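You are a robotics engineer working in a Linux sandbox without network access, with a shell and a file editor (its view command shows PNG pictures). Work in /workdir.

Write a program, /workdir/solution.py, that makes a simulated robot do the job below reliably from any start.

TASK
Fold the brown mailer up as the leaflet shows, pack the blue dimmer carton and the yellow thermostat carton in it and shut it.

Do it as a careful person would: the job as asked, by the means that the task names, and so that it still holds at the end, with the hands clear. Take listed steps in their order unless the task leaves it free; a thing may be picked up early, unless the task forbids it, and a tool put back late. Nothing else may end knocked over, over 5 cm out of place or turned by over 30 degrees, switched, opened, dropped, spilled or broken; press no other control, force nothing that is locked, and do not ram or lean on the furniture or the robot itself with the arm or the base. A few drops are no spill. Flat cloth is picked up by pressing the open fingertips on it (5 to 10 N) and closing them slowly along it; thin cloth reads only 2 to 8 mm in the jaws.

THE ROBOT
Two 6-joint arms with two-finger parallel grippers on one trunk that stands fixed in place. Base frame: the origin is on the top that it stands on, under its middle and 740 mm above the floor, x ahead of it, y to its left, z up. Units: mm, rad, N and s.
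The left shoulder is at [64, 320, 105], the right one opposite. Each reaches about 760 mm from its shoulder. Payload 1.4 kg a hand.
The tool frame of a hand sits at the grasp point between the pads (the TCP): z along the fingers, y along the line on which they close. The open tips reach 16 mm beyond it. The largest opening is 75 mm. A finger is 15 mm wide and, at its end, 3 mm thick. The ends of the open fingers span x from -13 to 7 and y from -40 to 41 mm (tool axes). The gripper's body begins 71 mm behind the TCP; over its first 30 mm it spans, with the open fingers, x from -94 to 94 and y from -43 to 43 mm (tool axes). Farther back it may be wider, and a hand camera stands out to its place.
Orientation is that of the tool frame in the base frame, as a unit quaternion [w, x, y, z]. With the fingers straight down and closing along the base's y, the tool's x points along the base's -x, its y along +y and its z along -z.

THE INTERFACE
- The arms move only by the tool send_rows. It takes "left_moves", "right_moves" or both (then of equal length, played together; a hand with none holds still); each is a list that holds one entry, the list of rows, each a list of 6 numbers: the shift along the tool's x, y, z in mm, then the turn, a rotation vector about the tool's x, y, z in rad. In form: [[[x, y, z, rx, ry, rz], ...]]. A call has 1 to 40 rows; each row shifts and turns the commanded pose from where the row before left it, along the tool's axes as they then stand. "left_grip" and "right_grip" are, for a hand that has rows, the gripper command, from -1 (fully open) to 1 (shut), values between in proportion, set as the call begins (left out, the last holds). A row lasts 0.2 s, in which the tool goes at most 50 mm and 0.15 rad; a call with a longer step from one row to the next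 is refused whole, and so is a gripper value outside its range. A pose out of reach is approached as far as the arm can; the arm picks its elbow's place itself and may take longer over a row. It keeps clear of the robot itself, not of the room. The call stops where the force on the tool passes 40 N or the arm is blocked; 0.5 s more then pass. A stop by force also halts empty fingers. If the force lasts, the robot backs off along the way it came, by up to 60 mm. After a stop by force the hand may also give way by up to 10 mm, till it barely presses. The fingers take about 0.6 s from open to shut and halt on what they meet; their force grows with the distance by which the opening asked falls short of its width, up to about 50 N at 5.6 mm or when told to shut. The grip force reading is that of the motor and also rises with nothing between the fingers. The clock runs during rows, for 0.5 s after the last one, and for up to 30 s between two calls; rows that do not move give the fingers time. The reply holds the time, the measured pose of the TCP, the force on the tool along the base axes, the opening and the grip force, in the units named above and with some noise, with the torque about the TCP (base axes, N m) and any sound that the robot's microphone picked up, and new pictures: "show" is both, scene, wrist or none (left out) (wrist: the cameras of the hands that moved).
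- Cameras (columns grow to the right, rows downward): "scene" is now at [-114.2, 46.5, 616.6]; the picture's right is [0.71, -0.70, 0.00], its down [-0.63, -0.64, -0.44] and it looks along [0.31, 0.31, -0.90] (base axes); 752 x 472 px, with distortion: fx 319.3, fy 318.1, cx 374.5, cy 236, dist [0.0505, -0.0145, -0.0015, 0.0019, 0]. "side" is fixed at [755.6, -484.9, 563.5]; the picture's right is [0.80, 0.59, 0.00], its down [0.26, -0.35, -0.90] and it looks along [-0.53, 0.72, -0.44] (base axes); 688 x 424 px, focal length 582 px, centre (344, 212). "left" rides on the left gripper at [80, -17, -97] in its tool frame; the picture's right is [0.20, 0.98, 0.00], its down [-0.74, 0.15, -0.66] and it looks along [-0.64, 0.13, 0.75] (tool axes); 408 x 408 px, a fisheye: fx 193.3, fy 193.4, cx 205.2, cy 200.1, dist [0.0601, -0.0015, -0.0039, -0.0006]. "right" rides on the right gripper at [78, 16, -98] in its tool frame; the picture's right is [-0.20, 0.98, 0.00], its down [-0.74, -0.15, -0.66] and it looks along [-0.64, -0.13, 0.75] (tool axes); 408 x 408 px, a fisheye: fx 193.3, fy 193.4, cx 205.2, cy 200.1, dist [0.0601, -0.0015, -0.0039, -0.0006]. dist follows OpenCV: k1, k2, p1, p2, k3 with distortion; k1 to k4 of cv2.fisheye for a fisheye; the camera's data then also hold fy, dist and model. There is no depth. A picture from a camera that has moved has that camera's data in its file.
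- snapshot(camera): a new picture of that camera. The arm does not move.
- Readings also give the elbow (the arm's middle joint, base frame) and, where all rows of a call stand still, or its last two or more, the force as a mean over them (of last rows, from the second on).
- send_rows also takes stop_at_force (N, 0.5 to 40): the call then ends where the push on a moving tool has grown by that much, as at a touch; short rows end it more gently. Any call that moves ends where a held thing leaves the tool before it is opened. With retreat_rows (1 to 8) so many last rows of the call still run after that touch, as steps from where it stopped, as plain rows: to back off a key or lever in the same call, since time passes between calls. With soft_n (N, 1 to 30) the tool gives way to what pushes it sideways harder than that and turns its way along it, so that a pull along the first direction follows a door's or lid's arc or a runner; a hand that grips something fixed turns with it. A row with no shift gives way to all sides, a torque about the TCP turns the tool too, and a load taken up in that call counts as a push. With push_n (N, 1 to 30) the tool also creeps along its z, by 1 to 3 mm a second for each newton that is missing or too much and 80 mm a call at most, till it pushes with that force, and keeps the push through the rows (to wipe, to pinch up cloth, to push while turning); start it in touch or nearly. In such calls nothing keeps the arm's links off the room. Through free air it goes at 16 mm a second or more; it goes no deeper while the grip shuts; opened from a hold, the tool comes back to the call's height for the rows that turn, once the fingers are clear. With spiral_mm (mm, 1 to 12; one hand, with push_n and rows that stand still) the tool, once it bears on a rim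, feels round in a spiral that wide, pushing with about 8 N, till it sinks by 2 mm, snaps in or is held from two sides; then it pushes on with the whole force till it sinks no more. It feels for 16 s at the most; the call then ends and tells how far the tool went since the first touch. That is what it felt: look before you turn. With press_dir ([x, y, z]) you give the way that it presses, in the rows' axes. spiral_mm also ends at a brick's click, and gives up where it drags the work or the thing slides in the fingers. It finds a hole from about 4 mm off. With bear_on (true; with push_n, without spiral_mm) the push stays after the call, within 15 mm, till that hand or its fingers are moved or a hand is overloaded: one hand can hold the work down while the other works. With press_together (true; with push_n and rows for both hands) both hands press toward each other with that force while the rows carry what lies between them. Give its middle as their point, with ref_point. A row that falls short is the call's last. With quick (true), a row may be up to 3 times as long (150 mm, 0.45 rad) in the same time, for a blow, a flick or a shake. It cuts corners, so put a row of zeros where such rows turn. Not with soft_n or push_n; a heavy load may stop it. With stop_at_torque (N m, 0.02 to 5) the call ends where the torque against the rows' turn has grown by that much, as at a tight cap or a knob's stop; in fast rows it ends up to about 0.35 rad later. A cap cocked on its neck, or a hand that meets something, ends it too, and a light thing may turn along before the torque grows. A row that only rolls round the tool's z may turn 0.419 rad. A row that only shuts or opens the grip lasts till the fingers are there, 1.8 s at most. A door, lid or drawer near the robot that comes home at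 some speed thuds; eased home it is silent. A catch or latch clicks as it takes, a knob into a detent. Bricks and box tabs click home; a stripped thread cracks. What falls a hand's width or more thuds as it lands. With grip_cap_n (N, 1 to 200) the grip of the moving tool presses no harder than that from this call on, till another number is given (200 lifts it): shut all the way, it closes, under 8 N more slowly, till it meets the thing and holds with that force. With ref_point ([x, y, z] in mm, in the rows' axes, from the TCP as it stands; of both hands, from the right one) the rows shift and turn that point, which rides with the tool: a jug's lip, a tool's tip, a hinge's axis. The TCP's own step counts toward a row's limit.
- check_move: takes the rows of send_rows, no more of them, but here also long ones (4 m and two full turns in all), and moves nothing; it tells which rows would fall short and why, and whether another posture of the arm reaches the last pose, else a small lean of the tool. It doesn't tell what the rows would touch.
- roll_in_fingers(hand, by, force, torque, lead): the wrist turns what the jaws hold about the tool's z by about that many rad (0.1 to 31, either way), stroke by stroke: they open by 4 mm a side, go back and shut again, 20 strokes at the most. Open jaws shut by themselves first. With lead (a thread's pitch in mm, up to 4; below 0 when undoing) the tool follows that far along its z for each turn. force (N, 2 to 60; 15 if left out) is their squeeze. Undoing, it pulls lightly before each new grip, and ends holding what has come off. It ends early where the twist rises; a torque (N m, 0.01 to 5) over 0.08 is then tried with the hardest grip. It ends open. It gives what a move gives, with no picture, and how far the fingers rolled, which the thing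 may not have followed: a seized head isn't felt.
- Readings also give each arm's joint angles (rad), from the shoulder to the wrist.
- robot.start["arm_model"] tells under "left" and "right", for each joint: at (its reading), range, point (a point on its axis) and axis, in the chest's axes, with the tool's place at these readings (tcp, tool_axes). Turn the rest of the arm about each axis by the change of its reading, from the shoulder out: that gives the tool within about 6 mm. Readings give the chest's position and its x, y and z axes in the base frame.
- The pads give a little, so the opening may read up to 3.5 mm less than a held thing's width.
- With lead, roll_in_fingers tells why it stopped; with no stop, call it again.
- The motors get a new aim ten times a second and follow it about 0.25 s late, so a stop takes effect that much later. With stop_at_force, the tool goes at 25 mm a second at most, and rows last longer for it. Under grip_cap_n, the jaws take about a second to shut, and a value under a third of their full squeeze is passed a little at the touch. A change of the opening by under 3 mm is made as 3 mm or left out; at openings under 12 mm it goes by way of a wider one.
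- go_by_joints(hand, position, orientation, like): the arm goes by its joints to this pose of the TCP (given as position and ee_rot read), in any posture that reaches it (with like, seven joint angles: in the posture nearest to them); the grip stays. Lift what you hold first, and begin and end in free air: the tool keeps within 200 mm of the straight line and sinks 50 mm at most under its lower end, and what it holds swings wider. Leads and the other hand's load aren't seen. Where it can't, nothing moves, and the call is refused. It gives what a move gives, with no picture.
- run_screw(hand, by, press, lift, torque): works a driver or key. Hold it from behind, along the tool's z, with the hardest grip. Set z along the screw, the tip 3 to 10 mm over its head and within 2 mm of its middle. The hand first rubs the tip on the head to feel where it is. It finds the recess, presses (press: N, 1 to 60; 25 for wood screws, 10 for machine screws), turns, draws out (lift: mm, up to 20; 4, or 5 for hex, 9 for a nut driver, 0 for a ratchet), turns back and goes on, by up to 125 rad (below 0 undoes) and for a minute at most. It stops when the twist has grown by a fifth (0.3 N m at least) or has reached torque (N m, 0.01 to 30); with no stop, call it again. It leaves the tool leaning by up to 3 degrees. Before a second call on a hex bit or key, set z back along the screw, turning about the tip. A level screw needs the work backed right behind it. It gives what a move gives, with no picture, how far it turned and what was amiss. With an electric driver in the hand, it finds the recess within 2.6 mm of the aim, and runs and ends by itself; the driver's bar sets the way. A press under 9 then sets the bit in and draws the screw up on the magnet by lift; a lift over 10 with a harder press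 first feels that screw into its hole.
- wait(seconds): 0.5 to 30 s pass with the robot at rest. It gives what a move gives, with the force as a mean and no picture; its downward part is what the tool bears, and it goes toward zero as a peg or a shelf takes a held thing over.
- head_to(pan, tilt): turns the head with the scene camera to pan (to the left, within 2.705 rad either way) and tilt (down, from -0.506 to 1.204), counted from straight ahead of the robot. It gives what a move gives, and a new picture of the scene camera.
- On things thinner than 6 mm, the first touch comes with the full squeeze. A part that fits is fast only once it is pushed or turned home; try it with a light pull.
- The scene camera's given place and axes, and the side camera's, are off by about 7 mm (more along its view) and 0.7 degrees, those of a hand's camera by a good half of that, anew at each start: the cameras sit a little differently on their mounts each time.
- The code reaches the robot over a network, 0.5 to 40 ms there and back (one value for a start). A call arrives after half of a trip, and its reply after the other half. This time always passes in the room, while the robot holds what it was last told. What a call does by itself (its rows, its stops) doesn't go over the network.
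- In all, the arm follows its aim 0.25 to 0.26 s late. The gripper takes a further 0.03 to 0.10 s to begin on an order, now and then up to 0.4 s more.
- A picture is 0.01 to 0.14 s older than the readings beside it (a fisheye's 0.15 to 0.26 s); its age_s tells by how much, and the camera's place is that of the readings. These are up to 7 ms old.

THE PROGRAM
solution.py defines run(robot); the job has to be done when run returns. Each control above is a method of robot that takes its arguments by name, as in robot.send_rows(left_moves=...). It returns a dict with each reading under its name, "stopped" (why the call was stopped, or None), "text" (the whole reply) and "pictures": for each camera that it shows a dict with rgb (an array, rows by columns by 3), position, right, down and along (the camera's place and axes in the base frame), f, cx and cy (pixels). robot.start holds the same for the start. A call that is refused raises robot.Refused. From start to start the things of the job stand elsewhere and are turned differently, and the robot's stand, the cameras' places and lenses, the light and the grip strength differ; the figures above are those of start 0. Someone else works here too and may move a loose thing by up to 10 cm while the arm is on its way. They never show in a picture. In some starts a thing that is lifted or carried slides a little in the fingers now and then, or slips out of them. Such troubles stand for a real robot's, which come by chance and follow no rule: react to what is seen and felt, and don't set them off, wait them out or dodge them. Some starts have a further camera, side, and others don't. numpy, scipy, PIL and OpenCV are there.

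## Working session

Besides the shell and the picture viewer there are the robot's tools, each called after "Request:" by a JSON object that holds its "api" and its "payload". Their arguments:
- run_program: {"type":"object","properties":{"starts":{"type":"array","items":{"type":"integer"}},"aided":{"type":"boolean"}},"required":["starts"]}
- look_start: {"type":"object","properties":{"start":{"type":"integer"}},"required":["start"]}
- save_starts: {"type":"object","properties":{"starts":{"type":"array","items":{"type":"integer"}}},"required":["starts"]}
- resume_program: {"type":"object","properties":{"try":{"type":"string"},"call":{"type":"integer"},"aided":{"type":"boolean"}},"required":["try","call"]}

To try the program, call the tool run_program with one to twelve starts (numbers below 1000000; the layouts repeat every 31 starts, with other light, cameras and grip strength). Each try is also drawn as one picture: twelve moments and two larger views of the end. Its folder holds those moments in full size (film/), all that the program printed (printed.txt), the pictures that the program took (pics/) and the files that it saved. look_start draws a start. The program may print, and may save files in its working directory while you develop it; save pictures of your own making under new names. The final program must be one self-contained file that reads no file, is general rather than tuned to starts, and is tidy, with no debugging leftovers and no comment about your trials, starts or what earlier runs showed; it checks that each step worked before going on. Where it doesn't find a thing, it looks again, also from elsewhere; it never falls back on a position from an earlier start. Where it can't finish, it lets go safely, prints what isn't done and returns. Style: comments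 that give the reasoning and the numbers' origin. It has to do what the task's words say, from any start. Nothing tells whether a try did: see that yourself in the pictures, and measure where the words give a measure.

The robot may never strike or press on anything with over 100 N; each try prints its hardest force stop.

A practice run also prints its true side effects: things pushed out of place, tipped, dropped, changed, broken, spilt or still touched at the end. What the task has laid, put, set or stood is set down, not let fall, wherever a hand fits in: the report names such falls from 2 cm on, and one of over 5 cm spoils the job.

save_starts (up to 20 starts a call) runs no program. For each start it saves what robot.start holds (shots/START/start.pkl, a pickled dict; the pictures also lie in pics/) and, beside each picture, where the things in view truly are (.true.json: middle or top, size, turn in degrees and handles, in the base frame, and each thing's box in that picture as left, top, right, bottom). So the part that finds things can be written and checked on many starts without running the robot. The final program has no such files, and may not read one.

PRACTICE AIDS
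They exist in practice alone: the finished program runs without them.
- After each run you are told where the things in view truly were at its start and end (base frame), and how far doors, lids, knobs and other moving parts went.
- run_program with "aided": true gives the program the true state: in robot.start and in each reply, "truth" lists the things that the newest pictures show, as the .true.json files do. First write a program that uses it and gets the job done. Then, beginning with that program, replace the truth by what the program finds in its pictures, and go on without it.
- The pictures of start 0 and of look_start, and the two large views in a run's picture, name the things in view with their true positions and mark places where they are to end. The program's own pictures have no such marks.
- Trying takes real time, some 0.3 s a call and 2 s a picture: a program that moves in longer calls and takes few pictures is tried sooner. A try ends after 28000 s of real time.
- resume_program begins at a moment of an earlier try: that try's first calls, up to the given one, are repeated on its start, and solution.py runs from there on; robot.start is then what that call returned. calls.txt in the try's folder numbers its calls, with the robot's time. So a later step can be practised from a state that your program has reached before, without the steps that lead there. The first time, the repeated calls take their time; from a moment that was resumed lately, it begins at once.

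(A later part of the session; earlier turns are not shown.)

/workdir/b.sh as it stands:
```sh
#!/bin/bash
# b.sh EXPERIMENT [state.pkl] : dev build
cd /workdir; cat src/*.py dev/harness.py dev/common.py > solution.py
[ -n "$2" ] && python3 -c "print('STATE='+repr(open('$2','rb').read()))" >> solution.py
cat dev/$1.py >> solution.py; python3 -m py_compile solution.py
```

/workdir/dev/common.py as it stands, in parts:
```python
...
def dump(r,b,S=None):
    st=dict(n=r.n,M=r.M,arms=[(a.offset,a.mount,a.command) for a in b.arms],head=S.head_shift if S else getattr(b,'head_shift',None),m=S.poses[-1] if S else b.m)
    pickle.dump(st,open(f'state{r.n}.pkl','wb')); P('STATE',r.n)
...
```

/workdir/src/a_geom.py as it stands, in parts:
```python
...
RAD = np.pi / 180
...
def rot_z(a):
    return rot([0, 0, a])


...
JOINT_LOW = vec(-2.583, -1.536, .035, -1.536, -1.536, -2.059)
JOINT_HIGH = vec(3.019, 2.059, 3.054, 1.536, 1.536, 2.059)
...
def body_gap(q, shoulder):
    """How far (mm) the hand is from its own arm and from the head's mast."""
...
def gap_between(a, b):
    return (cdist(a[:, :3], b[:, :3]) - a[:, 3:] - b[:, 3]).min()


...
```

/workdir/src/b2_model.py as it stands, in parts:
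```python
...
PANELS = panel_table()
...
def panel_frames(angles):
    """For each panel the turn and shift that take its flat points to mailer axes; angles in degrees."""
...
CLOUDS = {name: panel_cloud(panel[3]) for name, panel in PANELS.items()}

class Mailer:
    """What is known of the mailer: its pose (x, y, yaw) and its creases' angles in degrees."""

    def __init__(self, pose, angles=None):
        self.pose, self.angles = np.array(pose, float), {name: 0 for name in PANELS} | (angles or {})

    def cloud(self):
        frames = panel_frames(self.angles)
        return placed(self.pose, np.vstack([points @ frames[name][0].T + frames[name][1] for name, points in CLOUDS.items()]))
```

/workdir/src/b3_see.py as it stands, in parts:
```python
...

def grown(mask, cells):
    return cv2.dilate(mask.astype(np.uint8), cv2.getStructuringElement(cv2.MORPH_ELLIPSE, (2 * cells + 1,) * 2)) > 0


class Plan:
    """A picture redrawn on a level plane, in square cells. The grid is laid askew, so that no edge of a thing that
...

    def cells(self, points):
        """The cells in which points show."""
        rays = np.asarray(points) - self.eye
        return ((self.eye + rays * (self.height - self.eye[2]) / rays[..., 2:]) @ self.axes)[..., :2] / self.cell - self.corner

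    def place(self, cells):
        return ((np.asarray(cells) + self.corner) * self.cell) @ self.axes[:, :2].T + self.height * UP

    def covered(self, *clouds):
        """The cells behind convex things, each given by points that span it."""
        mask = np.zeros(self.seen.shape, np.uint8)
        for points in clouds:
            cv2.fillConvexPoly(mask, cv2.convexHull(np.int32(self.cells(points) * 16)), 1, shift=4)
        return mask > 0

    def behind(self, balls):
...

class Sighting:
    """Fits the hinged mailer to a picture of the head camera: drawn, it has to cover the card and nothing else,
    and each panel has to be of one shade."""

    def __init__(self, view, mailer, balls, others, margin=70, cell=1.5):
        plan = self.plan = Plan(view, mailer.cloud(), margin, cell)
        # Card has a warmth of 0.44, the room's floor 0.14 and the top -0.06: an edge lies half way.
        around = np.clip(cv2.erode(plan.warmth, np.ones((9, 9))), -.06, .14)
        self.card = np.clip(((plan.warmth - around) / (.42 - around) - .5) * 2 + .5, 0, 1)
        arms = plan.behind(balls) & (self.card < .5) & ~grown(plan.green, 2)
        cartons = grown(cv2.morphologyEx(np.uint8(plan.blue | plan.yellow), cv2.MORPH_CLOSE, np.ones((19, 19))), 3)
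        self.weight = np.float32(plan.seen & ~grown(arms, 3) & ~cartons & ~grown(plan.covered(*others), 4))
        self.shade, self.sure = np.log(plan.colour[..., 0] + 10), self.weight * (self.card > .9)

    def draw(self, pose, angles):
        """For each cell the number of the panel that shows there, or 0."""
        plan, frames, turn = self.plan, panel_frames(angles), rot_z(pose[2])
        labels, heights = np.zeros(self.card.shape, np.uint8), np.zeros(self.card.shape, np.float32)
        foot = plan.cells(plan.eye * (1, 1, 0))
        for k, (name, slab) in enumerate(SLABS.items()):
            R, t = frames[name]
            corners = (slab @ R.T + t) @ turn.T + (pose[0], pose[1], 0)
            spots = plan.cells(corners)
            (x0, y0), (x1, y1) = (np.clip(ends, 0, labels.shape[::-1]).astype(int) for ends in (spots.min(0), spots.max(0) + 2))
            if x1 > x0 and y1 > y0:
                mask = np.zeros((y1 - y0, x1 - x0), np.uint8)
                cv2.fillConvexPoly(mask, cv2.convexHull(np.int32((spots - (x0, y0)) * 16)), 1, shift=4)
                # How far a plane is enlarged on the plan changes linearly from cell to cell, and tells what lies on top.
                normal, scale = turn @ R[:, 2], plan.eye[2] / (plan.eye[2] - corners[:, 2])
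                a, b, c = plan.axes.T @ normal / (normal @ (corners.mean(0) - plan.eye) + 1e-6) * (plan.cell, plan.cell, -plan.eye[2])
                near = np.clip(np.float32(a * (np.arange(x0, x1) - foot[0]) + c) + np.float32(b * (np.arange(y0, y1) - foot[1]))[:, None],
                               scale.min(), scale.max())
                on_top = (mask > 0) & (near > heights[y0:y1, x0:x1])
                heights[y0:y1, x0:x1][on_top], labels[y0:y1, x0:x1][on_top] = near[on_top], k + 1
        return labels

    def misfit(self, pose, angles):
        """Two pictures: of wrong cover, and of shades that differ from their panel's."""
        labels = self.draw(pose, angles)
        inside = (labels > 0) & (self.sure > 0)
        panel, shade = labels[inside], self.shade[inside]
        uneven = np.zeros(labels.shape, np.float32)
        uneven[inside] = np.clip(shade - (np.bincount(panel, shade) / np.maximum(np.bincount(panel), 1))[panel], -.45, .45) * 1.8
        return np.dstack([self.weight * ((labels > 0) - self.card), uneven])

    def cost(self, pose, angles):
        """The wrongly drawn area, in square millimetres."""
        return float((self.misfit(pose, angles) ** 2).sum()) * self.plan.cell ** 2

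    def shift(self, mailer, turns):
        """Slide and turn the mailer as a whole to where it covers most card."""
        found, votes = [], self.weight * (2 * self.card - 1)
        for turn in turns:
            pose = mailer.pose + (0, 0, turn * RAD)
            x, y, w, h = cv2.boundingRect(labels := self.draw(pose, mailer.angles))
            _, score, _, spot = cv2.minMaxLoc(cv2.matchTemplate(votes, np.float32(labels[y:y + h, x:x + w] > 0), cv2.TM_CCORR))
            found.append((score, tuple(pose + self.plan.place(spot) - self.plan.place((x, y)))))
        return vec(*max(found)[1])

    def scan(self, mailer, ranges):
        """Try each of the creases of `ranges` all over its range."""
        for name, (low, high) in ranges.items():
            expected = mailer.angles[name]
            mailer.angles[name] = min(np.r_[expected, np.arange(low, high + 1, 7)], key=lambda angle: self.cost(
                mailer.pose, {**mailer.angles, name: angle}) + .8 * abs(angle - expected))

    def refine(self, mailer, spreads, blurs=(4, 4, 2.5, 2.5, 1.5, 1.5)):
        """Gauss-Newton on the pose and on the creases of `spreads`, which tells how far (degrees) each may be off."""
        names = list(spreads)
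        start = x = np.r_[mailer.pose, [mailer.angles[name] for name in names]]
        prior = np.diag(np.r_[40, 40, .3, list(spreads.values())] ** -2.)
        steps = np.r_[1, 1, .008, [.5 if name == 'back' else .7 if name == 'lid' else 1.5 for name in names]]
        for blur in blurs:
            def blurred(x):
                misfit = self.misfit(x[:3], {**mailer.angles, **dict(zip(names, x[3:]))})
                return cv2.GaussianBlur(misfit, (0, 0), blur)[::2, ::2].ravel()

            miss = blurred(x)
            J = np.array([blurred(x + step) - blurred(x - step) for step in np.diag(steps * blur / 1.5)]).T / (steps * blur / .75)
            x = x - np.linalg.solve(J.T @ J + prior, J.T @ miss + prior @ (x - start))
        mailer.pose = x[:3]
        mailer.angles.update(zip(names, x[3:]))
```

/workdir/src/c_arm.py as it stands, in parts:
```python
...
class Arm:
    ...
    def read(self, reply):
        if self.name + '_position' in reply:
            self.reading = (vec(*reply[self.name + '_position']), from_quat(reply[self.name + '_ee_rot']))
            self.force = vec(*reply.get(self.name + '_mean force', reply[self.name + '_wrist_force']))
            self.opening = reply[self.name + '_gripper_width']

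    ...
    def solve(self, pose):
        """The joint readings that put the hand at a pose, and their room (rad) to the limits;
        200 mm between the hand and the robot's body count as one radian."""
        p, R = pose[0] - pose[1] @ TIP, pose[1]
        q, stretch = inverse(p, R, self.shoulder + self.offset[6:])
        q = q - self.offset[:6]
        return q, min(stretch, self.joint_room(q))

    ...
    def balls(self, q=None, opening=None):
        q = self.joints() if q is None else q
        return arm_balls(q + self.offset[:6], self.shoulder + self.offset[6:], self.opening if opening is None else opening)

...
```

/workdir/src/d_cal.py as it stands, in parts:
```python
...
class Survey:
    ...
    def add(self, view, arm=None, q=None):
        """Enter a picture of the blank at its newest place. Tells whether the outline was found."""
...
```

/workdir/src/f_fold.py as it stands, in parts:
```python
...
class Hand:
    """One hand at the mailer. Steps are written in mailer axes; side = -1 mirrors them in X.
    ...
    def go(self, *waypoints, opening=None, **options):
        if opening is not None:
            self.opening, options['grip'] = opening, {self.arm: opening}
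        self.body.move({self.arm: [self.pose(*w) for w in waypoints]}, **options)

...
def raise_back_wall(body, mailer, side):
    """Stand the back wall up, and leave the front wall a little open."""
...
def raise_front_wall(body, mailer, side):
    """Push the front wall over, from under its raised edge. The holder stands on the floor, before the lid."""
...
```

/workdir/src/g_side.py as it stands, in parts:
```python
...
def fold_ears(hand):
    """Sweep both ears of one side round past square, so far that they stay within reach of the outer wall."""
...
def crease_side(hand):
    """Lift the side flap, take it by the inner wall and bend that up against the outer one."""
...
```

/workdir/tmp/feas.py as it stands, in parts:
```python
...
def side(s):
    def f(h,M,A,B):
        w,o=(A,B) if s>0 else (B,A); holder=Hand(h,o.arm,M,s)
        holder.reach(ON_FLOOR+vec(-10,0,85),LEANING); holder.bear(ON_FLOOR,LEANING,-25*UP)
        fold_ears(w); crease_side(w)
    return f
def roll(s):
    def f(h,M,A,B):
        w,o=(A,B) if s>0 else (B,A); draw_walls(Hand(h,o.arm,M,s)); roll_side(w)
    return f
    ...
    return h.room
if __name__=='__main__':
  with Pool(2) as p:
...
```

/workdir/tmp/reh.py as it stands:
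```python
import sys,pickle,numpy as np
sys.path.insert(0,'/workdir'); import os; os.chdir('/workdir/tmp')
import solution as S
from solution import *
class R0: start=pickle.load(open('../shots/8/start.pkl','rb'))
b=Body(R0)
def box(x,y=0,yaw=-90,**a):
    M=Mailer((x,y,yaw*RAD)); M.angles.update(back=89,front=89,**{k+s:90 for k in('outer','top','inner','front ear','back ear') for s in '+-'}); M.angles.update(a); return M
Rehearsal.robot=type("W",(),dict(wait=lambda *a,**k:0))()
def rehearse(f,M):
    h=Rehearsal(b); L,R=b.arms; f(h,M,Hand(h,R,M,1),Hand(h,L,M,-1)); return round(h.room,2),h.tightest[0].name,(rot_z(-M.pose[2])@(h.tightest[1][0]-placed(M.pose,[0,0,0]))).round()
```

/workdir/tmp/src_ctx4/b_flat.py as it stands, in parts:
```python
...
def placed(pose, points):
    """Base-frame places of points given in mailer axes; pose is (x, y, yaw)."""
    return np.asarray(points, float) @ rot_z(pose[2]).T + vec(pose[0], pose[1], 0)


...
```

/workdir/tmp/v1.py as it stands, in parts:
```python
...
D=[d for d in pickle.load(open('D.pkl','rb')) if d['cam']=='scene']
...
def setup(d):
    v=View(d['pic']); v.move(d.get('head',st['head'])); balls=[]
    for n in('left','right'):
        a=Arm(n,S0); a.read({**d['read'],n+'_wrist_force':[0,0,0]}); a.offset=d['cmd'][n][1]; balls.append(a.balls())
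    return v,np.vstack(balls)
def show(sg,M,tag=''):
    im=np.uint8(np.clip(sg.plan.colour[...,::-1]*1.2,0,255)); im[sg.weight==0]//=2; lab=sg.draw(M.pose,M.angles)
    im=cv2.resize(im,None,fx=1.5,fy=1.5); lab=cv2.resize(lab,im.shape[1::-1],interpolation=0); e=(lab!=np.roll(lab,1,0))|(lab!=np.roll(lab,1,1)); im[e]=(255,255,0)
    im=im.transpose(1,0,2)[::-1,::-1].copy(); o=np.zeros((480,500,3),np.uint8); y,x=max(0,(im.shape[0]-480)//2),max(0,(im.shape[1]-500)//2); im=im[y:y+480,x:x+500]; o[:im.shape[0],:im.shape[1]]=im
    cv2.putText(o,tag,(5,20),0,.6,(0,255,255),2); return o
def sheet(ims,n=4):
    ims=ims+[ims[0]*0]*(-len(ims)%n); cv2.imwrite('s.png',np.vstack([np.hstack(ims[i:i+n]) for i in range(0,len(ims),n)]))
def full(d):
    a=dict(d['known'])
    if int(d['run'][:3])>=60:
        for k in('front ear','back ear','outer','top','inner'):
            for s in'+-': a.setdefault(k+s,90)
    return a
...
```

```bash
cd /workdir; cat > tmp/why.py <<'E'
from reh import *
class Why(Rehearsal):
    clicks=0
    def __init__(s,b,M): super().__init__(b); s.bad=[]; s.M=M
    def move(s,paths,grip=(),**_):
        s.openings.update(grip)
        for arm,poses in paths.items():
            for pose in poses if isinstance(poses,list) else [poses]:
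                q,room=arm.solve(pose); s.balls[arm]=arm.balls(q,s.openings.get(arm) or 0)
                c={**{f'J{i+1}':min(q[i]-JOINT_LOW[i],JOINT_HIGH[i]-q[i]) for i in range(6)},'body':body_gap(q,arm.shoulder)/200,'all':room+1e-6}
                if len(s.balls)==2: c['gap']=(gap_between(*s.balls.values())-10)/200
                k=min(c,key=c.get); s.bad.append((c[k],arm.name[0]+k,(rot_z(-s.M.pose[2])@(pose[0]-placed(s.M.pose,[0,0,0]))).round().astype(int).tolist()))
def why(f,x,y,yaw,lim=.03):
    M=box(x,y,yaw); h=Why(b,M); L,R=b.arms; f(h,M,Hand(h,R,M,1),Hand(h,L,M,-1)); seen={}
    for c,k,p in sorted(h.bad):
        if c<lim: seen.setdefault(k,f'{k}{c:.2f}{p}'.replace(' ',''))
    print((x,y,yaw),*seen.values())
if __name__=='__main__':
    import feas
    for n,f,ps in (('back',lambda h,M,A,B:raise_back_wall(h,M,1),[(260,0,195),(260,-60,195),(260,-60,215),(230,-100,205),(300,-60,195)]),('front',lambda h,M,A,B:raise_front_wall(h,M,1),[(260,0,195),(260,-60,195),(260,-60,215),(230,-100,205)]),
      ('ears',lambda h,M,A,B:fold_ears(A),[(290,0,-90),(260,0,-90),(260,-50,-90),(290,-100,-90),(260,120,-90)]),('crease',lambda h,M,A,B:crease_side(A),[(260,0,-90),(260,-50,-90),(290,-100,-90),(260,120,-90)]),
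      ('side',feas.side(1),[(290,0,-90),(260,-50,-90),(260,120,-90)]),('roll',feas.roll(1),[(260,0,-90),(260,-50,-90),(260,120,-90)]),('wings',feas.wings,[(260,0,-90),(260,-50,-90),(230,0,-90),(280,0,-97)]),('shut',feas.shut,[(260,0,-90),(300,0,-100),(300,0,-80)])):
        print(n)
        for p in ps: why(f,*p)
E
cd tmp; python3 why.py
```

```text
back
(260, 0, 195)
(260, -60, 195) rJ4-0.06[10,211,143]
(260, -60, 215) rJ4-0.47[10,300,49]
(230, -100, 205) rJ4-0.29[10,211,143]
(300, -60, 195) rJ4-0.06[10,211,143]
front
(260, 0, 195) lgap-0.01[-52,-23,36]
(260, -60, 195) lgap0.02[-52,-23,36]
(260, -60, 215)
(230, -100, 205)
ears
(290, 0, -90)
(260, 0, -90)
(260, -50, -90) rbody-0.07[120,-97,35]
(290, -100, -90) rbody-0.24[135,-112,85]
(260, 120, -90) rbody-0.06[120,-97,35]
crease
(260, 0, -90) rbody-0.04[224,-12,30]
(260, -50, -90) rbody-0.05[171,-12,39]
(290, -100, -90)
(260, 120, -90) rJ4-0.01[140,-12,64]
side
(290, 0, -90)
(260, -50, -90) rbody-0.07[120,-97,35]
(260, 120, -90) rbody-0.06[120,-97,35] rJ4-0.01[140,-12,64]
roll
(260, 0, -90) rbody-0.05[218,-15,52] rgap-0.02[90,-15,-2]
(260, -50, -90) rbody-0.05[169,-15,10] rgap0.01[90,-15,-2]
(260, 120, -90) rgap0.02[114,-30,24]
wings
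(260, 0, -90)
(260, -50, -90) rJ6-0.79[102,63,205] rJ4-0.64[100,38,190] rbody-0.03[126,-3,140]
(230, 0, -90) rJ30.01[54,35,153]
(280, 0, -97) lJ4-0.09[-165,61,141] lJ6-0.04[-140,56,121]
shut
(260, 0, -90)
(300, 0, -100) lJ4-0.03[-75,89,106]
(300, 0, -80)
```

```bash
cd /workdir; python3 - <<'E'
p='src/b3_see.py'; s=open(p).read()
s=s.replace('''def grown(mask, cells):
    return cv2.dilate(mask.astype(np.uint8), cv2.getStructuringElement(cv2.MORPH_ELLIPSE, (2 * cells + 1,) * 2)) > 0


''','')
s=s.replace('''    def cells(self, points):''','''    def grown(self, mask, by):
        disc = cv2.getStructuringElement(cv2.MORPH_ELLIPSE, (2 * int(np.ceil(by / self.cell)) + 1,) * 2)
        return cv2.dilate(np.uint8(mask), disc) > 0

    def filled(self, mask, by):
        """A mask without its holes and gaps of up to twice `by` mm."""
        return ~self.grown(~self.grown(mask, by), by)

    def cells(self, points):''')
a=s.index('    def __init__(self, view, mailer, balls, others'); b=s.index('    def draw(')
s=s[:a]+'''    def __init__(self, view, points, margin, cell, balls, others=()):
        plan = self.plan = Plan(view, points, margin, cell)
        # Card has a warmth of 0.44, the room's floor 0.14 and the top -0.06: an edge lies half way.
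        around = np.clip(cv2.erode(plan.warmth, np.ones((9, 9))), -.06, .14)
        self.card = np.clip(((plan.warmth - around) / (.42 - around) - .5) * 2 + .5, 0, 1)
        arms = plan.behind(balls) & (self.card < .5) & ~plan.grown(plan.green, 3)
        hidden = arms | plan.filled(plan.blue | plan.yellow, 14) | plan.covered(*others)
        self.weight = np.float32(plan.seen & ~plan.grown(hidden, 4.5))
        self.shade, self.sure = np.log(plan.colour[..., 0] + 10), (self.weight > 0) & (self.card > .9)

'''+s[b:]
s=s.replace("inside = (labels > 0) & (self.sure > 0)","inside = (labels > 0) & self.sure")
a=s.index('    def shift('); b=s.index('    def refine(')
s=s[:a]+'''    def shift(self, mailer, turns):
        """Slide and turn the mailer as a whole to where it covers most card."""
        found, votes = [], self.weight * (2 * self.card - 1)
        for turn in turns:
            pose = mailer.pose + (0, 0, turn * RAD)
            labels = self.draw(pose, mailer.angles)
            x, y, w, h = cv2.boundingRect(labels)
            _, score, _, spot = cv2.minMaxLoc(cv2.matchTemplate(votes, np.float32(labels[y:y + h, x:x + w] > 0), cv2.TM_CCORR))
            found.append((score, pose + self.plan.place(spot) - self.plan.place((x, y))))
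        mailer.pose = min((max(found, key=lambda pair: pair[0])[1], mailer.pose), key=lambda pose: self.cost(pose, mailer.angles))

    def scan(self, mailer, expected):
        """Try each loose part all over its range. What does not show stays as it is expected to be."""
        for choices in mailer.choices():
            present = {name: mailer.angles[name] for name in choices[0]}
            mailer.angles.update(min([present] + choices, key=lambda choice: self.cost(mailer.pose, mailer.angles | choice) + sum(
                3 * min(abs(angle - expected[name]), 40) for name, angle in choice.items())))

'''+s[b:]
s=s.replace('''    def refine(self, mailer, spreads, blurs=(4, 4, 2.5, 2.5, 1.5, 1.5)):
        """Gauss-Newton on the pose and on the creases of `spreads`, which tells how far (degrees) each may be off."""
''','''    def refine(self, mailer, spreads, blurs):
        """Gauss-Newton on the pose and on the creases of `spreads`, which tells how far (degrees) each may be off."""
''').replace("{**mailer.angles, **dict(zip(names, x[3:]))}","mailer.angles | dict(zip(names, x[3:]))")
s=s.replace("steps = np.r_[1, 1, .008, [.5 if name == 'back' else .7 if name == 'lid' else 1.5 for name in names]]","steps = np.r_[1, 1, .008, [.6 if name in ('back', 'lid') else 1.5 for name in names]] * self.plan.cell / 2.25")
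s=s.replace("np.diag(steps * blur / 1.5)]).T / (steps * blur / .75)","np.diag(steps * blur)]).T / (2 * steps * blur)")
s+='''
    def doubt(self, mailer):
        """The part of the drawn mailer that lies on no card, or card next to it that it leaves out; and the part that shows."""
        drawn = self.draw(mailer.pose, mailer.angles) > 0
        wrong = self.weight * abs(drawn - self.card) * self.plan.grown(drawn, 25)
        shown = (self.weight * drawn).sum()
        return ~self.plan.grown(wrong < .5, 3).__invert__().__invert__().sum() * 0 + (~self.plan.grown(wrong < .5, 3)).sum() / (shown + 1), shown / (drawn.sum() + 1)


def see_mailer(view, guesses, balls, others):
    """The mailer that explains a picture best, beginning from each of the guesses; with its doubt."""
    rough = Sighting(view, np.vstack([guess.cloud() for guess in guesses]), 150, 3.5, balls, others)
    found = []
    for guess in guesses:
        mailer = guess.copy()
        for turns in (range(-36, 37, 4), (-4, -2, 0, 2, 4)):
            rough.shift(mailer, turns)
            rough.refine(mailer, {}, (2, 1.5))
            rough.scan(mailer, guess.angles)
        rough.refine(mailer, mailer.spreads(), (2, 1.5))
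        found.append((rough.cost(mailer.pose, mailer.angles) + 60 * len(found), mailer, guess))
    _, mailer, guess = min(found, key=lambda entry: entry[0])
    fine = Sighting(view, mailer.cloud(), 50, 1.5, balls, others)
    fine.refine(mailer, mailer.spreads(), (3, 2))
    fine.scan(mailer, guess.angles)
    fine.refine(mailer, mailer.spreads(), (2, 1.5, 1.5))
    return mailer, fine
'''
s=s.replace("return ~self.plan.grown(wrong < .5, 3).__invert__().__invert__().sum() * 0 + (~self.plan.grown(wrong < .5, 3)).sum() / (shown + 1)","return (~self.plan.grown(wrong < .5, 3)).sum() / (shown + 1)")
open(p,'w').write(s)
p='src/b2_model.py'; s=open(p).read()
a=s.index('class Mailer:')
s=s[:a]+'''SIGN = {1: '+', -1: '-'}


def side_creases(side):
    return [name + SIGN[side] for name in ('front ear', 'back ear', 'outer', 'top', 'inner')]


class Mailer:
    """What is known of the mailer: its pose (x, y, yaw), its creases' angles in degrees, and which sides are locked."""

    def __init__(self, pose, angles=None, locked=()):
        self.pose, self.angles, self.locked = np.array(pose, float), dict.fromkeys(PANELS, 0) | (angles or {}), set(locked)

    def copy(self, angles=None):
        return Mailer(self.pose, self.angles | (angles or {}), self.locked)

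    def lock(self, side):
        self.locked.add(side)
        self.angles.update(dict.fromkeys(side_creases(side) + ['front', 'back'], 90))

    def cloud(self):
        frames = panel_frames(self.angles)
        return placed(self.pose, np.vstack([points @ frames[name][0].T + frames[name][1] for name, points in CLOUDS.items()]))

    def spreads(self):
        """The creases that are free to move, and by how much (degrees) a fit may turn each at one go."""
        fixed = ['floor'] + [name for side in self.locked for name in side_creases(side)]
        return {name: 1 if self.locked and name in ('front', 'back') else 5 for name in PANELS if name not in fixed}

    def choices(self):
        """For each loose part, all the ways in which it may stand."""
        parts = [] if self.locked else [[{name: a} for a in range(0, 110, 6)] for name in ('back', 'front')]
        shutting = len(self.locked) == 2
        parts.append([{'lid': a, 'tuck': b} for a in range(-12, 97 if shutting else 25, 6) for b in range(-15, 125 if shutting else 35, 12)])
        for side, sign in SIGN.items():
            if shutting:
                parts.append([{'wing' + sign: a} for a in range(0, 130, 10)])
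            if side not in self.locked:
                parts += [[{ear + sign: a} for a in range(-24, 110, 8)] for ear in ('front ear', 'back ear')]
                parts.append([{'outer' + sign: a, 'top' + sign: b, 'inner' + sign: b} for a in range(0, 91, 10) for b in range(0, 91, 10)])
        return parts
'''
open(p,'w').write(s)
E
./b.sh x8; cat > tmp/v2.py <<'E'
from v1 import *
from multiprocessing import Pool
def test(a):
    i,bad=a; d=D[i]; rng=np.random.default_rng(i)
    v,balls=setup(d); T=full(d); M=Mailer(d['pose']+rng.normal(size=3)*([30,30,.2] if bad else [8,8,.05]),T)
    for s in(1,-1):
        if T.get('inner'+SIGN[s],0)>80 and T.get('outer'+SIGN[s],0)>85: M.lock(s)
    if 'back' not in T: M.angles['back']=82
    if 'front' not in T: M.angles['front']=82
    free=[k for k in M.spreads() if k in d['angles']]
    for k in free: M.angles[k]+=rng.normal()*5
    if bad and free:
        for k in rng.choice(free,2): M.angles[k]=rng.choice([0,85])
    t0=time.time(); M,sg=see_mailer(v,[M],balls,[])
    E={k:M.angles[k]-d['angles'][k] for k in free if k[:3] not in('top','inn')}
    for s in'+-':
        if 'top'+s in free and 'inner'+s in free: E['fold'+s]=sum(M.angles[k+s]-d['angles'][k+s] for k in('top','inner'))
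    e=(M.pose-d['pose'])*[1,1,1/RAD]-[.5,3,-.35]
    return i,e,E,sg.doubt(M),time.time()-t0,show(sg,M,f"{d['run'][:3]}/{d['n']}")
if __name__=='__main__':
    cv2.setNumThreads(1); ims=[]
    idx=[i for i,d in enumerate(D) if d['tilt']<2][::int(sys.argv[1])]
    with Pool(2) as p: R=p.map(test,[(i,int(sys.argv[2])) for i in idx])
    R=[r for r in R if r[3][1]>.6]; print(len(R),'of',len(idx),'time',np.mean([r[4] for r in R]))
    print('pose err pct',np.percentile([abs(r[1]) for r in R],[50,80,95],axis=0).round(1).tolist())
    for i,e,E,db,t,im in R:
        if abs(e).max()>5 or max(map(abs,E.values()),default=0)>15:
            d=D[i]; print(d['run'][:3],d['n'],e,np.round(db,2).tolist(),' '.join(f"{k}:{d['angles'].get(k,0):.0f}{x:+.0f}" for k,x in E.items() if abs(x)>8)); ims.append(im)
    print('doubt',np.percentile([r[3][0] for r in R],[50,80,95]).round(3).tolist())
    if ims: sheet([cv2.resize(i,None,fx=.75,fy=.75) for i in ims[:10]],5)
E
cd tmp; export OMP_NUM_THREADS=1 OPENBLAS_NUM_THREADS=1; time python3 v2.py 6 1
```

```text
64 of 94 time 2.272432554513216
pose err pct [[1.8, 0.6, 0.5], [10.5, 1.5, 1.0], [85.7, 5.1, 6.1]]
041 94 [0.9 1.2 0.7] [0.0, 0.86] front:0+17 back:138-8 lid:-12+11
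043 97 [2.1 0.8 1.2] [0.0, 0.97] wing+:0+111
044 93 [ 0.  -1.5 -0.2] [0.02, 0.98] back:44-9 tuck:-15+32 back ear+:1+12 wing+:0+84 wing-:0+70
048 175 [204.7   0.6  26.5] [0.03, 0.63] front:80-51 back:60-19 lid:0+93 front ear+:12+36 back ear+:80-48 wing+:0+11 outer-:0+19 fold+:0+59
049 150 [-2.4 -1.4  0.4] [0.0, 0.68] back ear+:-13+76 fold+:0-11
049 188 [ 8.2 -0.   0.4] [0.0, 0.76] front:71-18 outer+:30-15 outer-:1-8 fold+:0+19
050 185 [-2.4 -1.4  1. ] [0.0, 0.76] wing+:0+40
050 212 [ 6.5 -0.7  1. ] [0.0, 0.75] front:71-17 front ear+:89+24
051 215 [11.4 -0.   0.6] [0.0, 0.74] front:78-25 front ear+:84+13 back ear+:83+8 outer-:0-10
052 241 [0.3 3.  0. ] [0.0, 0.89] front ear+:79+22 front ear-:80+11
053 250 [-0.2 -0.1  0.7] [0.0, 0.79] front ear-:86+21
057 368 [ 0.8 -0.6 -0.6] [0.0, 0.7] wing+:2+83 front ear-:88+18
058 369 [64.6  9.6  6.5] [0.0, 0.74] front:88-87 back:85-86 outer-:90+15 wing-:-1-21 fold-:0-11
060 361 [51.3 -4.9  7.8] [0.03, 0.7] front:88-79 back:86+12 wing+:2+10 front ear-:81-29 outer-:20-36 wing-:-1+9
060 379 [53.5 -2.   1.6] [0.0, 0.7] front:88-83 front ear-:90-10 wing-:-1+8 fold-:0-104
061 440 [20.2 -0.4 -0. ] [0.06, 0.95] front:89-82 wing+:2+10
062 454 [168.7 -25.3 -38.3] [0.22, 1.0] lid:-1+99 wing+:2+59 wing-:-1-36
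062 475 [-2.9  0.6  1. ] [0.02, 0.93] back:90-93 lid:1+89
062 512 [-1.1  1.5  0.5] [0.01, 0.91] back:90-93 lid:-0+89 wing+:50-20 wing-:51-17
062 531 [-9.8  0.6  0. ] [0.02, 0.93] 
063 454 [92.9 -2.3 -0.1] [0.12, 0.97] lid:-1+33 wing+:2+41 wing-:-1+46
063 470 [85.3 -1.6 -2.5] [0.15, 0.95] back:91-18 lid:1+110 tuck:49-81 wing+:2-12 wing-:-1-22
063 489 [-0.7 -0.5 -0.5] [0.0, 0.73] lid:1+13 tuck:49-13 wing-:51-51
066 493 [5.1 0.  0.8] [0.0, 0.72] front:89+9 lid:24+16 tuck:47-64 wing-:93+30
067 509 [ 8.6 -2.5 -3.9] [0.01, 0.7] back:90-93 lid:26-61 tuck:73-81 wing-:81-81
067 559 [13.5 14.8  0.8] [0.17, 0.92] front:90-86 wing+:58+9 wing-:52+8
068 512 [-0.3 -0.2  0.2] [0.0, 0.87] wing+:172-51 wing-:124+22
069 528 [85.8  1.8  0.6] [0.07, 0.95] lid:-0+47 tuck:49-43
069 587 [0.8 1.  0.9] [0.0, 0.82] tuck:50-61 wing+:103+13 wing-:89+28
070 501 [-0.7  1.4  3.3] [0.01, 0.86] back:90-89 lid:-0+88 tuck:91+13 wing+:172-165
070 561 [-3.4  0.6  0.1] [0.0, 0.64] tuck:67-57 wing+:103-18
071 521 [-0.8  0.4  0.5] [0.14, 0.94] front:90-81 wing+:104+19 wing-:91+25
072 542 [0.5 0.4 1.8] [0.0, 0.89] back:91-94 lid:3+90 wing+:103-19 wing-:90-9
072 561 [56.2 -5.1  2.4] [0.01, 0.89] front:90-82 back:91+12 wing-:89-13
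072 578 [-1.5 -0.2 -0.1] [0.0, 0.62] back:91-99 lid:7+99 tuck:97-19 wing-:89-94
073 539 [-1.5  0.1 -1.4] [0.01, 0.93] back:91-93 tuck:50-82 wing+:103-26 wing-:90-34
073 557 [2.5 0.1 0.7] [0.0, 0.88] tuck:50+19 wing+:103-14
073 592 [-11.5  -0.7   0.2] [0.03, 0.73] back:91-9 lid:34+9
077 495 [-0.8  0.2  0.4] [0.0, 0.85] tuck:53-15 wing-:172+9
077 514 [ 4.5 -0.1  0.6] [0.0, 0.91] lid:34+37 tuck:62-63
doubt [0.0, 0.015, 0.138]
real	1m44.740s
user	3m24.285s
sys	0m1.529s
```

View /workdir/tmp/s.png

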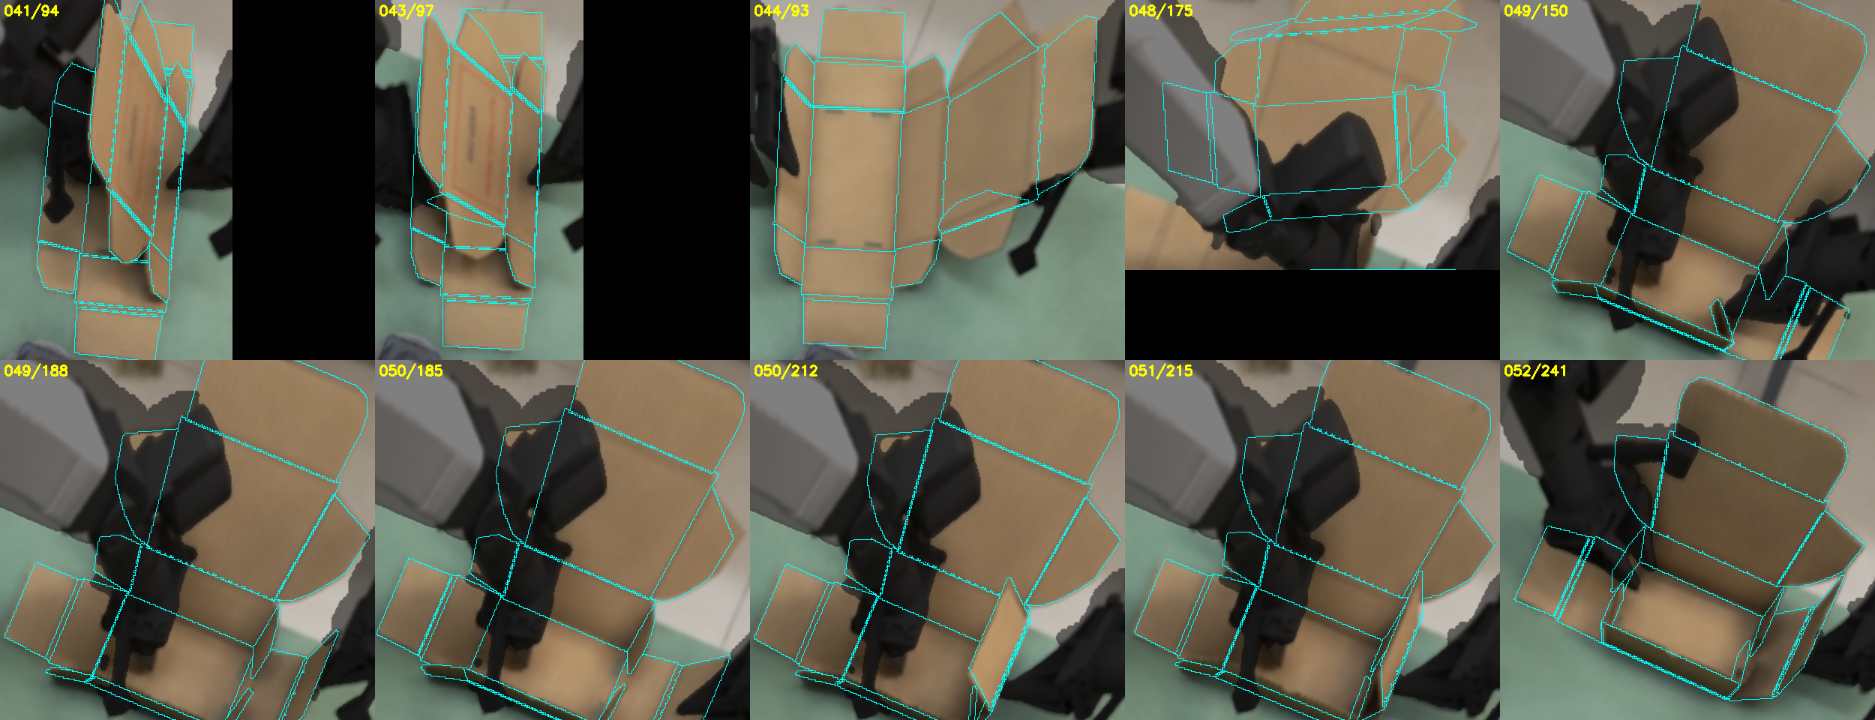

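```bash
cd /workdir/tmp; python3 - <<'E'
s=open('v2.py').read()
s=s.replace("""    if bad and free:
        for k in rng.choice(free,2): M.angles[k]=rng.choice([0,85])
""","""    if bad:
        c=M.choices(); c=c[rng.integers(len(c))]; M.angles.update(c[rng.integers(len(c))])
""").replace("for k in free: M.angles[k]+=rng.normal()*5","for k in free: M.angles[k]+=rng.normal()*M.spreads()[k]")
s=s.replace("idx=[i for i,d in enumerate(D) if d['tilt']<2][::int(sys.argv[1])]","""
    if not os.path.exists('vis.pkl'):
        def vis(d):
            v,balls=setup(d); M=Mailer(d['pose'],{'back':82,'front':82}|full(d)); return Sighting(v,M.cloud(),30,4,balls).doubt(M)[1]
        pickle.dump([vis(d) for d in D],open('vis.pkl','wb'))
    V=pickle.load(open('vis.pkl','rb')); idx=[i for i,d in enumerate(D) if d['tilt']<2 and V[i]>.86 and max(d['angles'].get('wing'+s,0) for s in'+-')<125 and d['angles'].get('back',0)<105][::int(sys.argv[1])]""")
open('v2.py','w').write(s)
E
export OMP_NUM_THREADS=1 OPENBLAS_NUM_THREADS=1; time python3 v2.py 2 1
```

```text
70 of 70 time 2.3677962235042025
pose err pct [[1.0, 0.6, 0.3], [2.9, 1.2, 0.7], [106.4, 3.5, 1.0]]
041 129 [-2.7 -5.1 -1.1] [0.0, 1.0] front:1+14 wing+:-1+12 front ear-:0-8
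045 97 [0.  1.3 0.7] [0.0, 0.98] fold+:0+18
052 232 [-0.1  0.6  0.6] [0.0, 0.91] front ear-:80+16
052 241 [ 0.4  3.1 -0. ] [0.0, 0.88] front ear+:79+20 front ear-:80+9 back ear-:69-34
052 245 [0.5 4.  0.1] [0.0, 0.89] front ear+:86+12 front ear-:80-68
057 409 [-0.2  1.2 -0.5] [0.0, 1.0] front ear-:85-19 fold-:0+131
062 475 [101.4   1.   -0.6] [0.09, 0.95] lid:1+101 tuck:51-17 wing+:2-23 wing-:-1-19
062 488 [82.9  1.5  1.3] [0.08, 0.94] lid:-1+31 tuck:51-42
062 518 [108.1   0.7  -0.8] [0.08, 0.95] lid:-1+119 tuck:51-39 wing+:50-51 wing-:51-50
062 525 [-6.4 -0.3  0.1] [0.01, 0.93] 
063 460 [128.7   0.9  -0.1] [0.11, 0.93] lid:9+104
063 471 [110.    0.5  -0.4] [0.1, 0.95] lid:1+89 tuck:49-16 wing+:2-19 wing-:-1-18
065 472 [104.3   0.5  -0.3] [0.09, 0.95] lid:1+99 tuck:49-24 wing+:2-21 wing-:-1-21
066 504 [ 4.2 -1.1 -0.6] [0.0, 0.9] tuck:46-50
068 525 [ 67.  -18.8 -79.5] [0.16, 0.95] lid:-0+69 tuck:49-33 wing+:104+24 wing-:90-10
069 528 [-0.2  0.9  0.8] [0.0, 0.93] wing+:104+26 wing-:90+26
069 538 [-0.7  1.3  0.9] [0.0, 0.93] wing+:103+25 wing-:90+30
069 544 [ 3.6 -0.2  0.3] [0.0, 0.9] wing+:103+14 wing-:90+22
069 595 [ 2.5 -0.7 -0.1] [0.0, 0.96] wing+:103+17
070 454 [33.7 -1.   0.2] [0.05, 0.95] front:89+8 wing+:2+13 wing-:-1+15
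070 518 [-8.1  0.6  0.3] [0.01, 0.93] lid:-0-8 wing+:104+23 wing-:91+27
071 521 [-13.3   0.7   0.4] [0.03, 0.93] lid:-0-15 tuck:91+11 wing+:104+23 wing-:91+26
071 533 [ 2.5 -0.6  0.9] [0.0, 0.92] wing+:103-15
071 539 [-1.  -2.9 -3.7] [0.0, 0.9] tuck:90-21
071 545 [1.7 0.  0.8] [0.0, 0.84] wing+:103-103
072 539 [109.3   3.8   0.3] [0.11, 0.93] lid:1+117 tuck:50-43 wing-:90-16
072 554 [ 1.  -0.9  0.6] [0.0, 0.88] tuck:50-13 wing+:103-24
073 539 [-1.1  0.9  1. ] [0.0, 0.93] wing+:103+25 wing-:90+27
077 502 [-0.4 -0.4 -0.3] [0.0, 0.93] tuck:53-17 wing+:104+31 wing-:101+29
077 514 [ 2.4 -0.6 -0.1] [0.0, 0.9] wing+:103-19
doubt [0.0, 0.002, 0.095]
real	1m41.022s
user	2m57.944s
sys	0m2.272s
```

View /workdir/tmp/s.png

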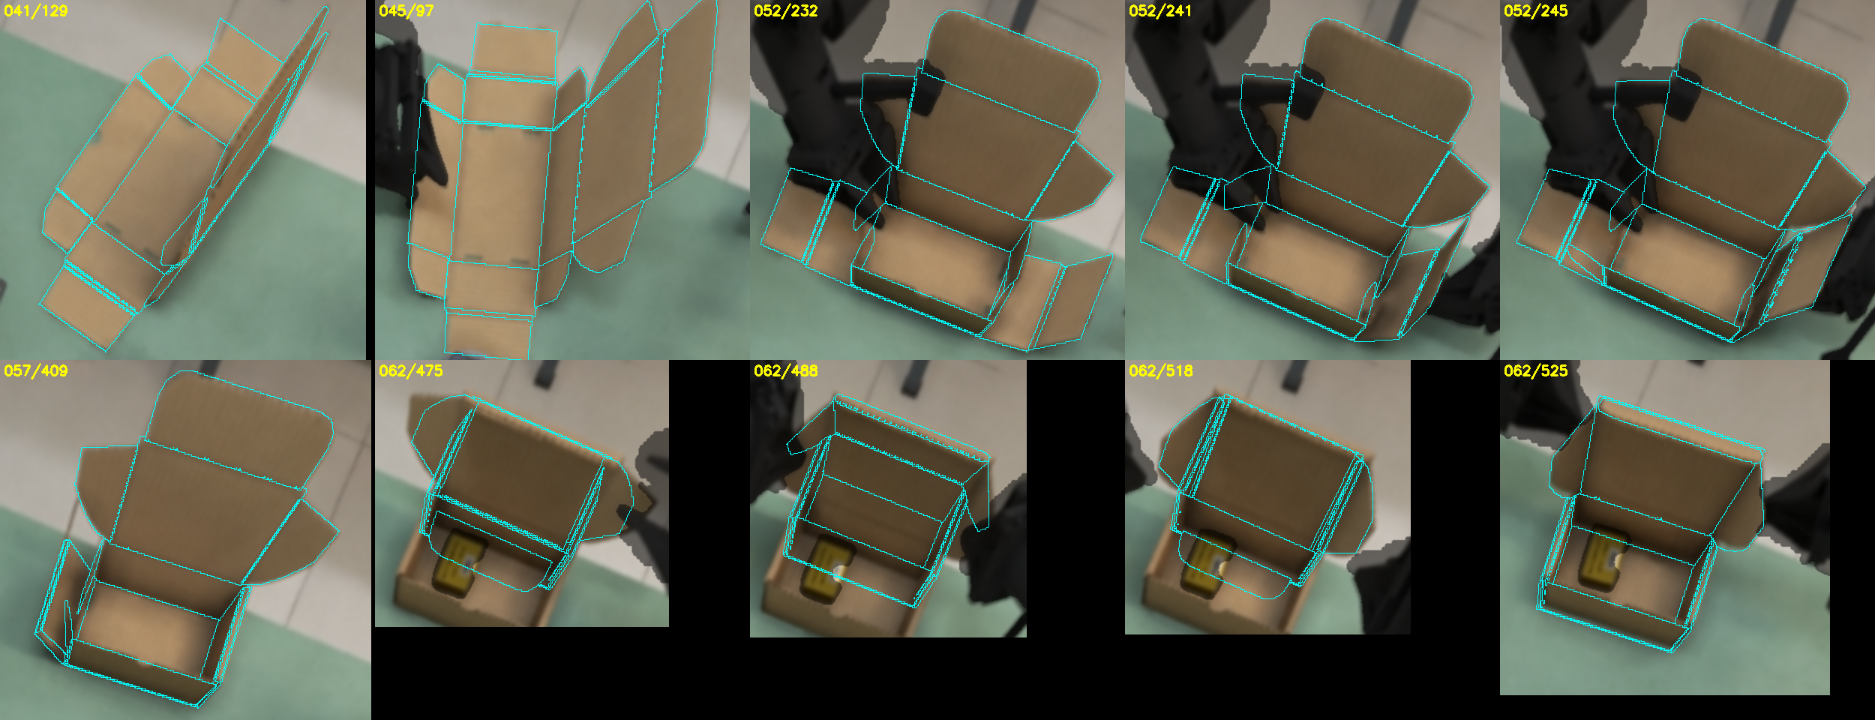

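```bash
cd /workdir; python3 - <<'E'
p='src/b3_see.py'; s=open(p).read()
s=s.replace("""(self.weight > 0) & (self.card > .9)
""","""(self.weight > 0) & (self.card > .9)
        # Corners are dark, so shades are compared only within small blocks.
        rows, columns = np.indices(self.card.shape) // BLOCK
        self.blocks = (rows * (columns.max() + 1) + columns) * (len(PANELS) + 1)
""")
s=s.replace("panel, shade = labels[inside], self.shade[inside]","panel, shade = self.blocks[inside] + labels[inside], self.shade[inside]")
s=s.replace("-.45, .45) * 1.8","-CAP, CAP) * GAIN")
s=s.replace("class Sighting:","BLOCK, CAP, GAIN = 12, .3, 3.5\n\n\nclass Sighting:")
a=s.index("    found = []\n    for guess in guesses"); b=s.index("    _, mailer, guess = min(found")
s=s[:a]+'''    found = []
    for guess in guesses:
        for turns in ((), range(-36, 37, 4)):             # either it has stayed in its place, or it has not
            mailer = guess.copy()
            rough.shift(mailer, turns)
            for _ in range(2):
                rough.scan(mailer, guess.angles)
                rough.refine(mailer, {}, (2, 1.5))
            rough.refine(mailer, mailer.spreads(), (1.5,))
            found.append((rough.cost(mailer.pose, mailer.angles) + 60 * len(found), mailer, guess))
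'''+s[b:]
s=s.replace("""        mailer.pose = min((max(found, key=lambda pair: pair[0])[1], mailer.pose), key=lambda pose: self.cost(pose, mailer.angles))
""","""        mailer.pose = max(found, key=lambda pair: pair[0])[1]
""").replace("found, votes = [], self","found, votes = [(0, mailer.pose)], self")
open(p,'w').write(s)
E
./b.sh x8; cd tmp; export OMP_NUM_THREADS=1 OPENBLAS_NUM_THREADS=1; time python3 v2.py 2 1
```

```text
70 of 70 time 3.8636376789637974
pose err pct [[1.5, 0.6, 0.3], [2.3, 1.0, 0.7], [4.0, 2.2, 1.2]]
041 129 [-1.5 -5.5 -0.9] [0.0, 1.0] front:1+13 front ear+:1-9 front ear-:0-9
052 241 [3.  2.5 0.1] [0.0, 0.89] back ear-:69-37
052 245 [2.6 3.8 0.1] [0.0, 0.89] front ear-:80-64
057 409 [ 1.2  0.8 -0.7] [0.0, 1.0] front ear-:85-9 fold-:0+138
062 475 [109.6   1.4   0.5] [0.1, 0.95] lid:1+106 tuck:51-27 wing+:2-23 wing-:-1-24
062 518 [1.8 0.1 0.2] [0.0, 0.94] tuck:51+31
062 525 [ 1.1 -0.2 -0.3] [0.0, 0.92] tuck:51-23 wing+:56-22
062 537 [ 2.4 -1.7  0.1] [0.0, 0.93] lid:3+12 tuck:50-38 wing-:54-14
063 460 [ 2.2 -0.6  0.1] [0.0, 0.91] tuck:19+19 wing-:-1+14
065 472 [-4.   2.8  4.5] [0.03, 0.93] wing-:-1+93
068 525 [ 1.8 -0.5 -1.8] [0.01, 0.93] lid:-0+25 tuck:49-65
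069 528 [2.  0.6 0.8] [0.0, 0.93] tuck:49+16 wing+:104+18 wing-:90+21
069 538 [2.5 0.7 1. ] [0.0, 0.93] tuck:50-16
069 595 [ 2.7 -0.9  0.1] [0.0, 0.96] wing+:103+17
070 454 [33.6 -1.4  0.1] [0.05, 0.95] wing+:2+11 wing-:-1+14
070 518 [1.3 0.2 0.6] [0.0, 0.93] wing+:104+13 wing-:91+17
071 521 [-7.1  0.5  0.4] [0.01, 0.93] wing-:91+21
071 533 [ 1.5 -1.   0.8] [0.0, 0.89] wing+:103-97
071 545 [ 1.8 -0.6  0.1] [0.0, 0.84] wing+:103-105
072 539 [0.6 0.7 0.8] [0.0, 0.93] tuck:50-16
072 554 [ 0.7 -0.9  1.2] [0.0, 0.88] tuck:50+15 wing+:103-20
073 539 [1.5 0.8 1.1] [0.0, 0.93] wing-:90+31
077 502 [ 1.9 -0.5 -0.2] [0.0, 0.93] wing-:101+20
doubt [0.0, 0.001, 0.007]
real	2m21.573s
user	4m29.552s
sys	0m1.280s
```

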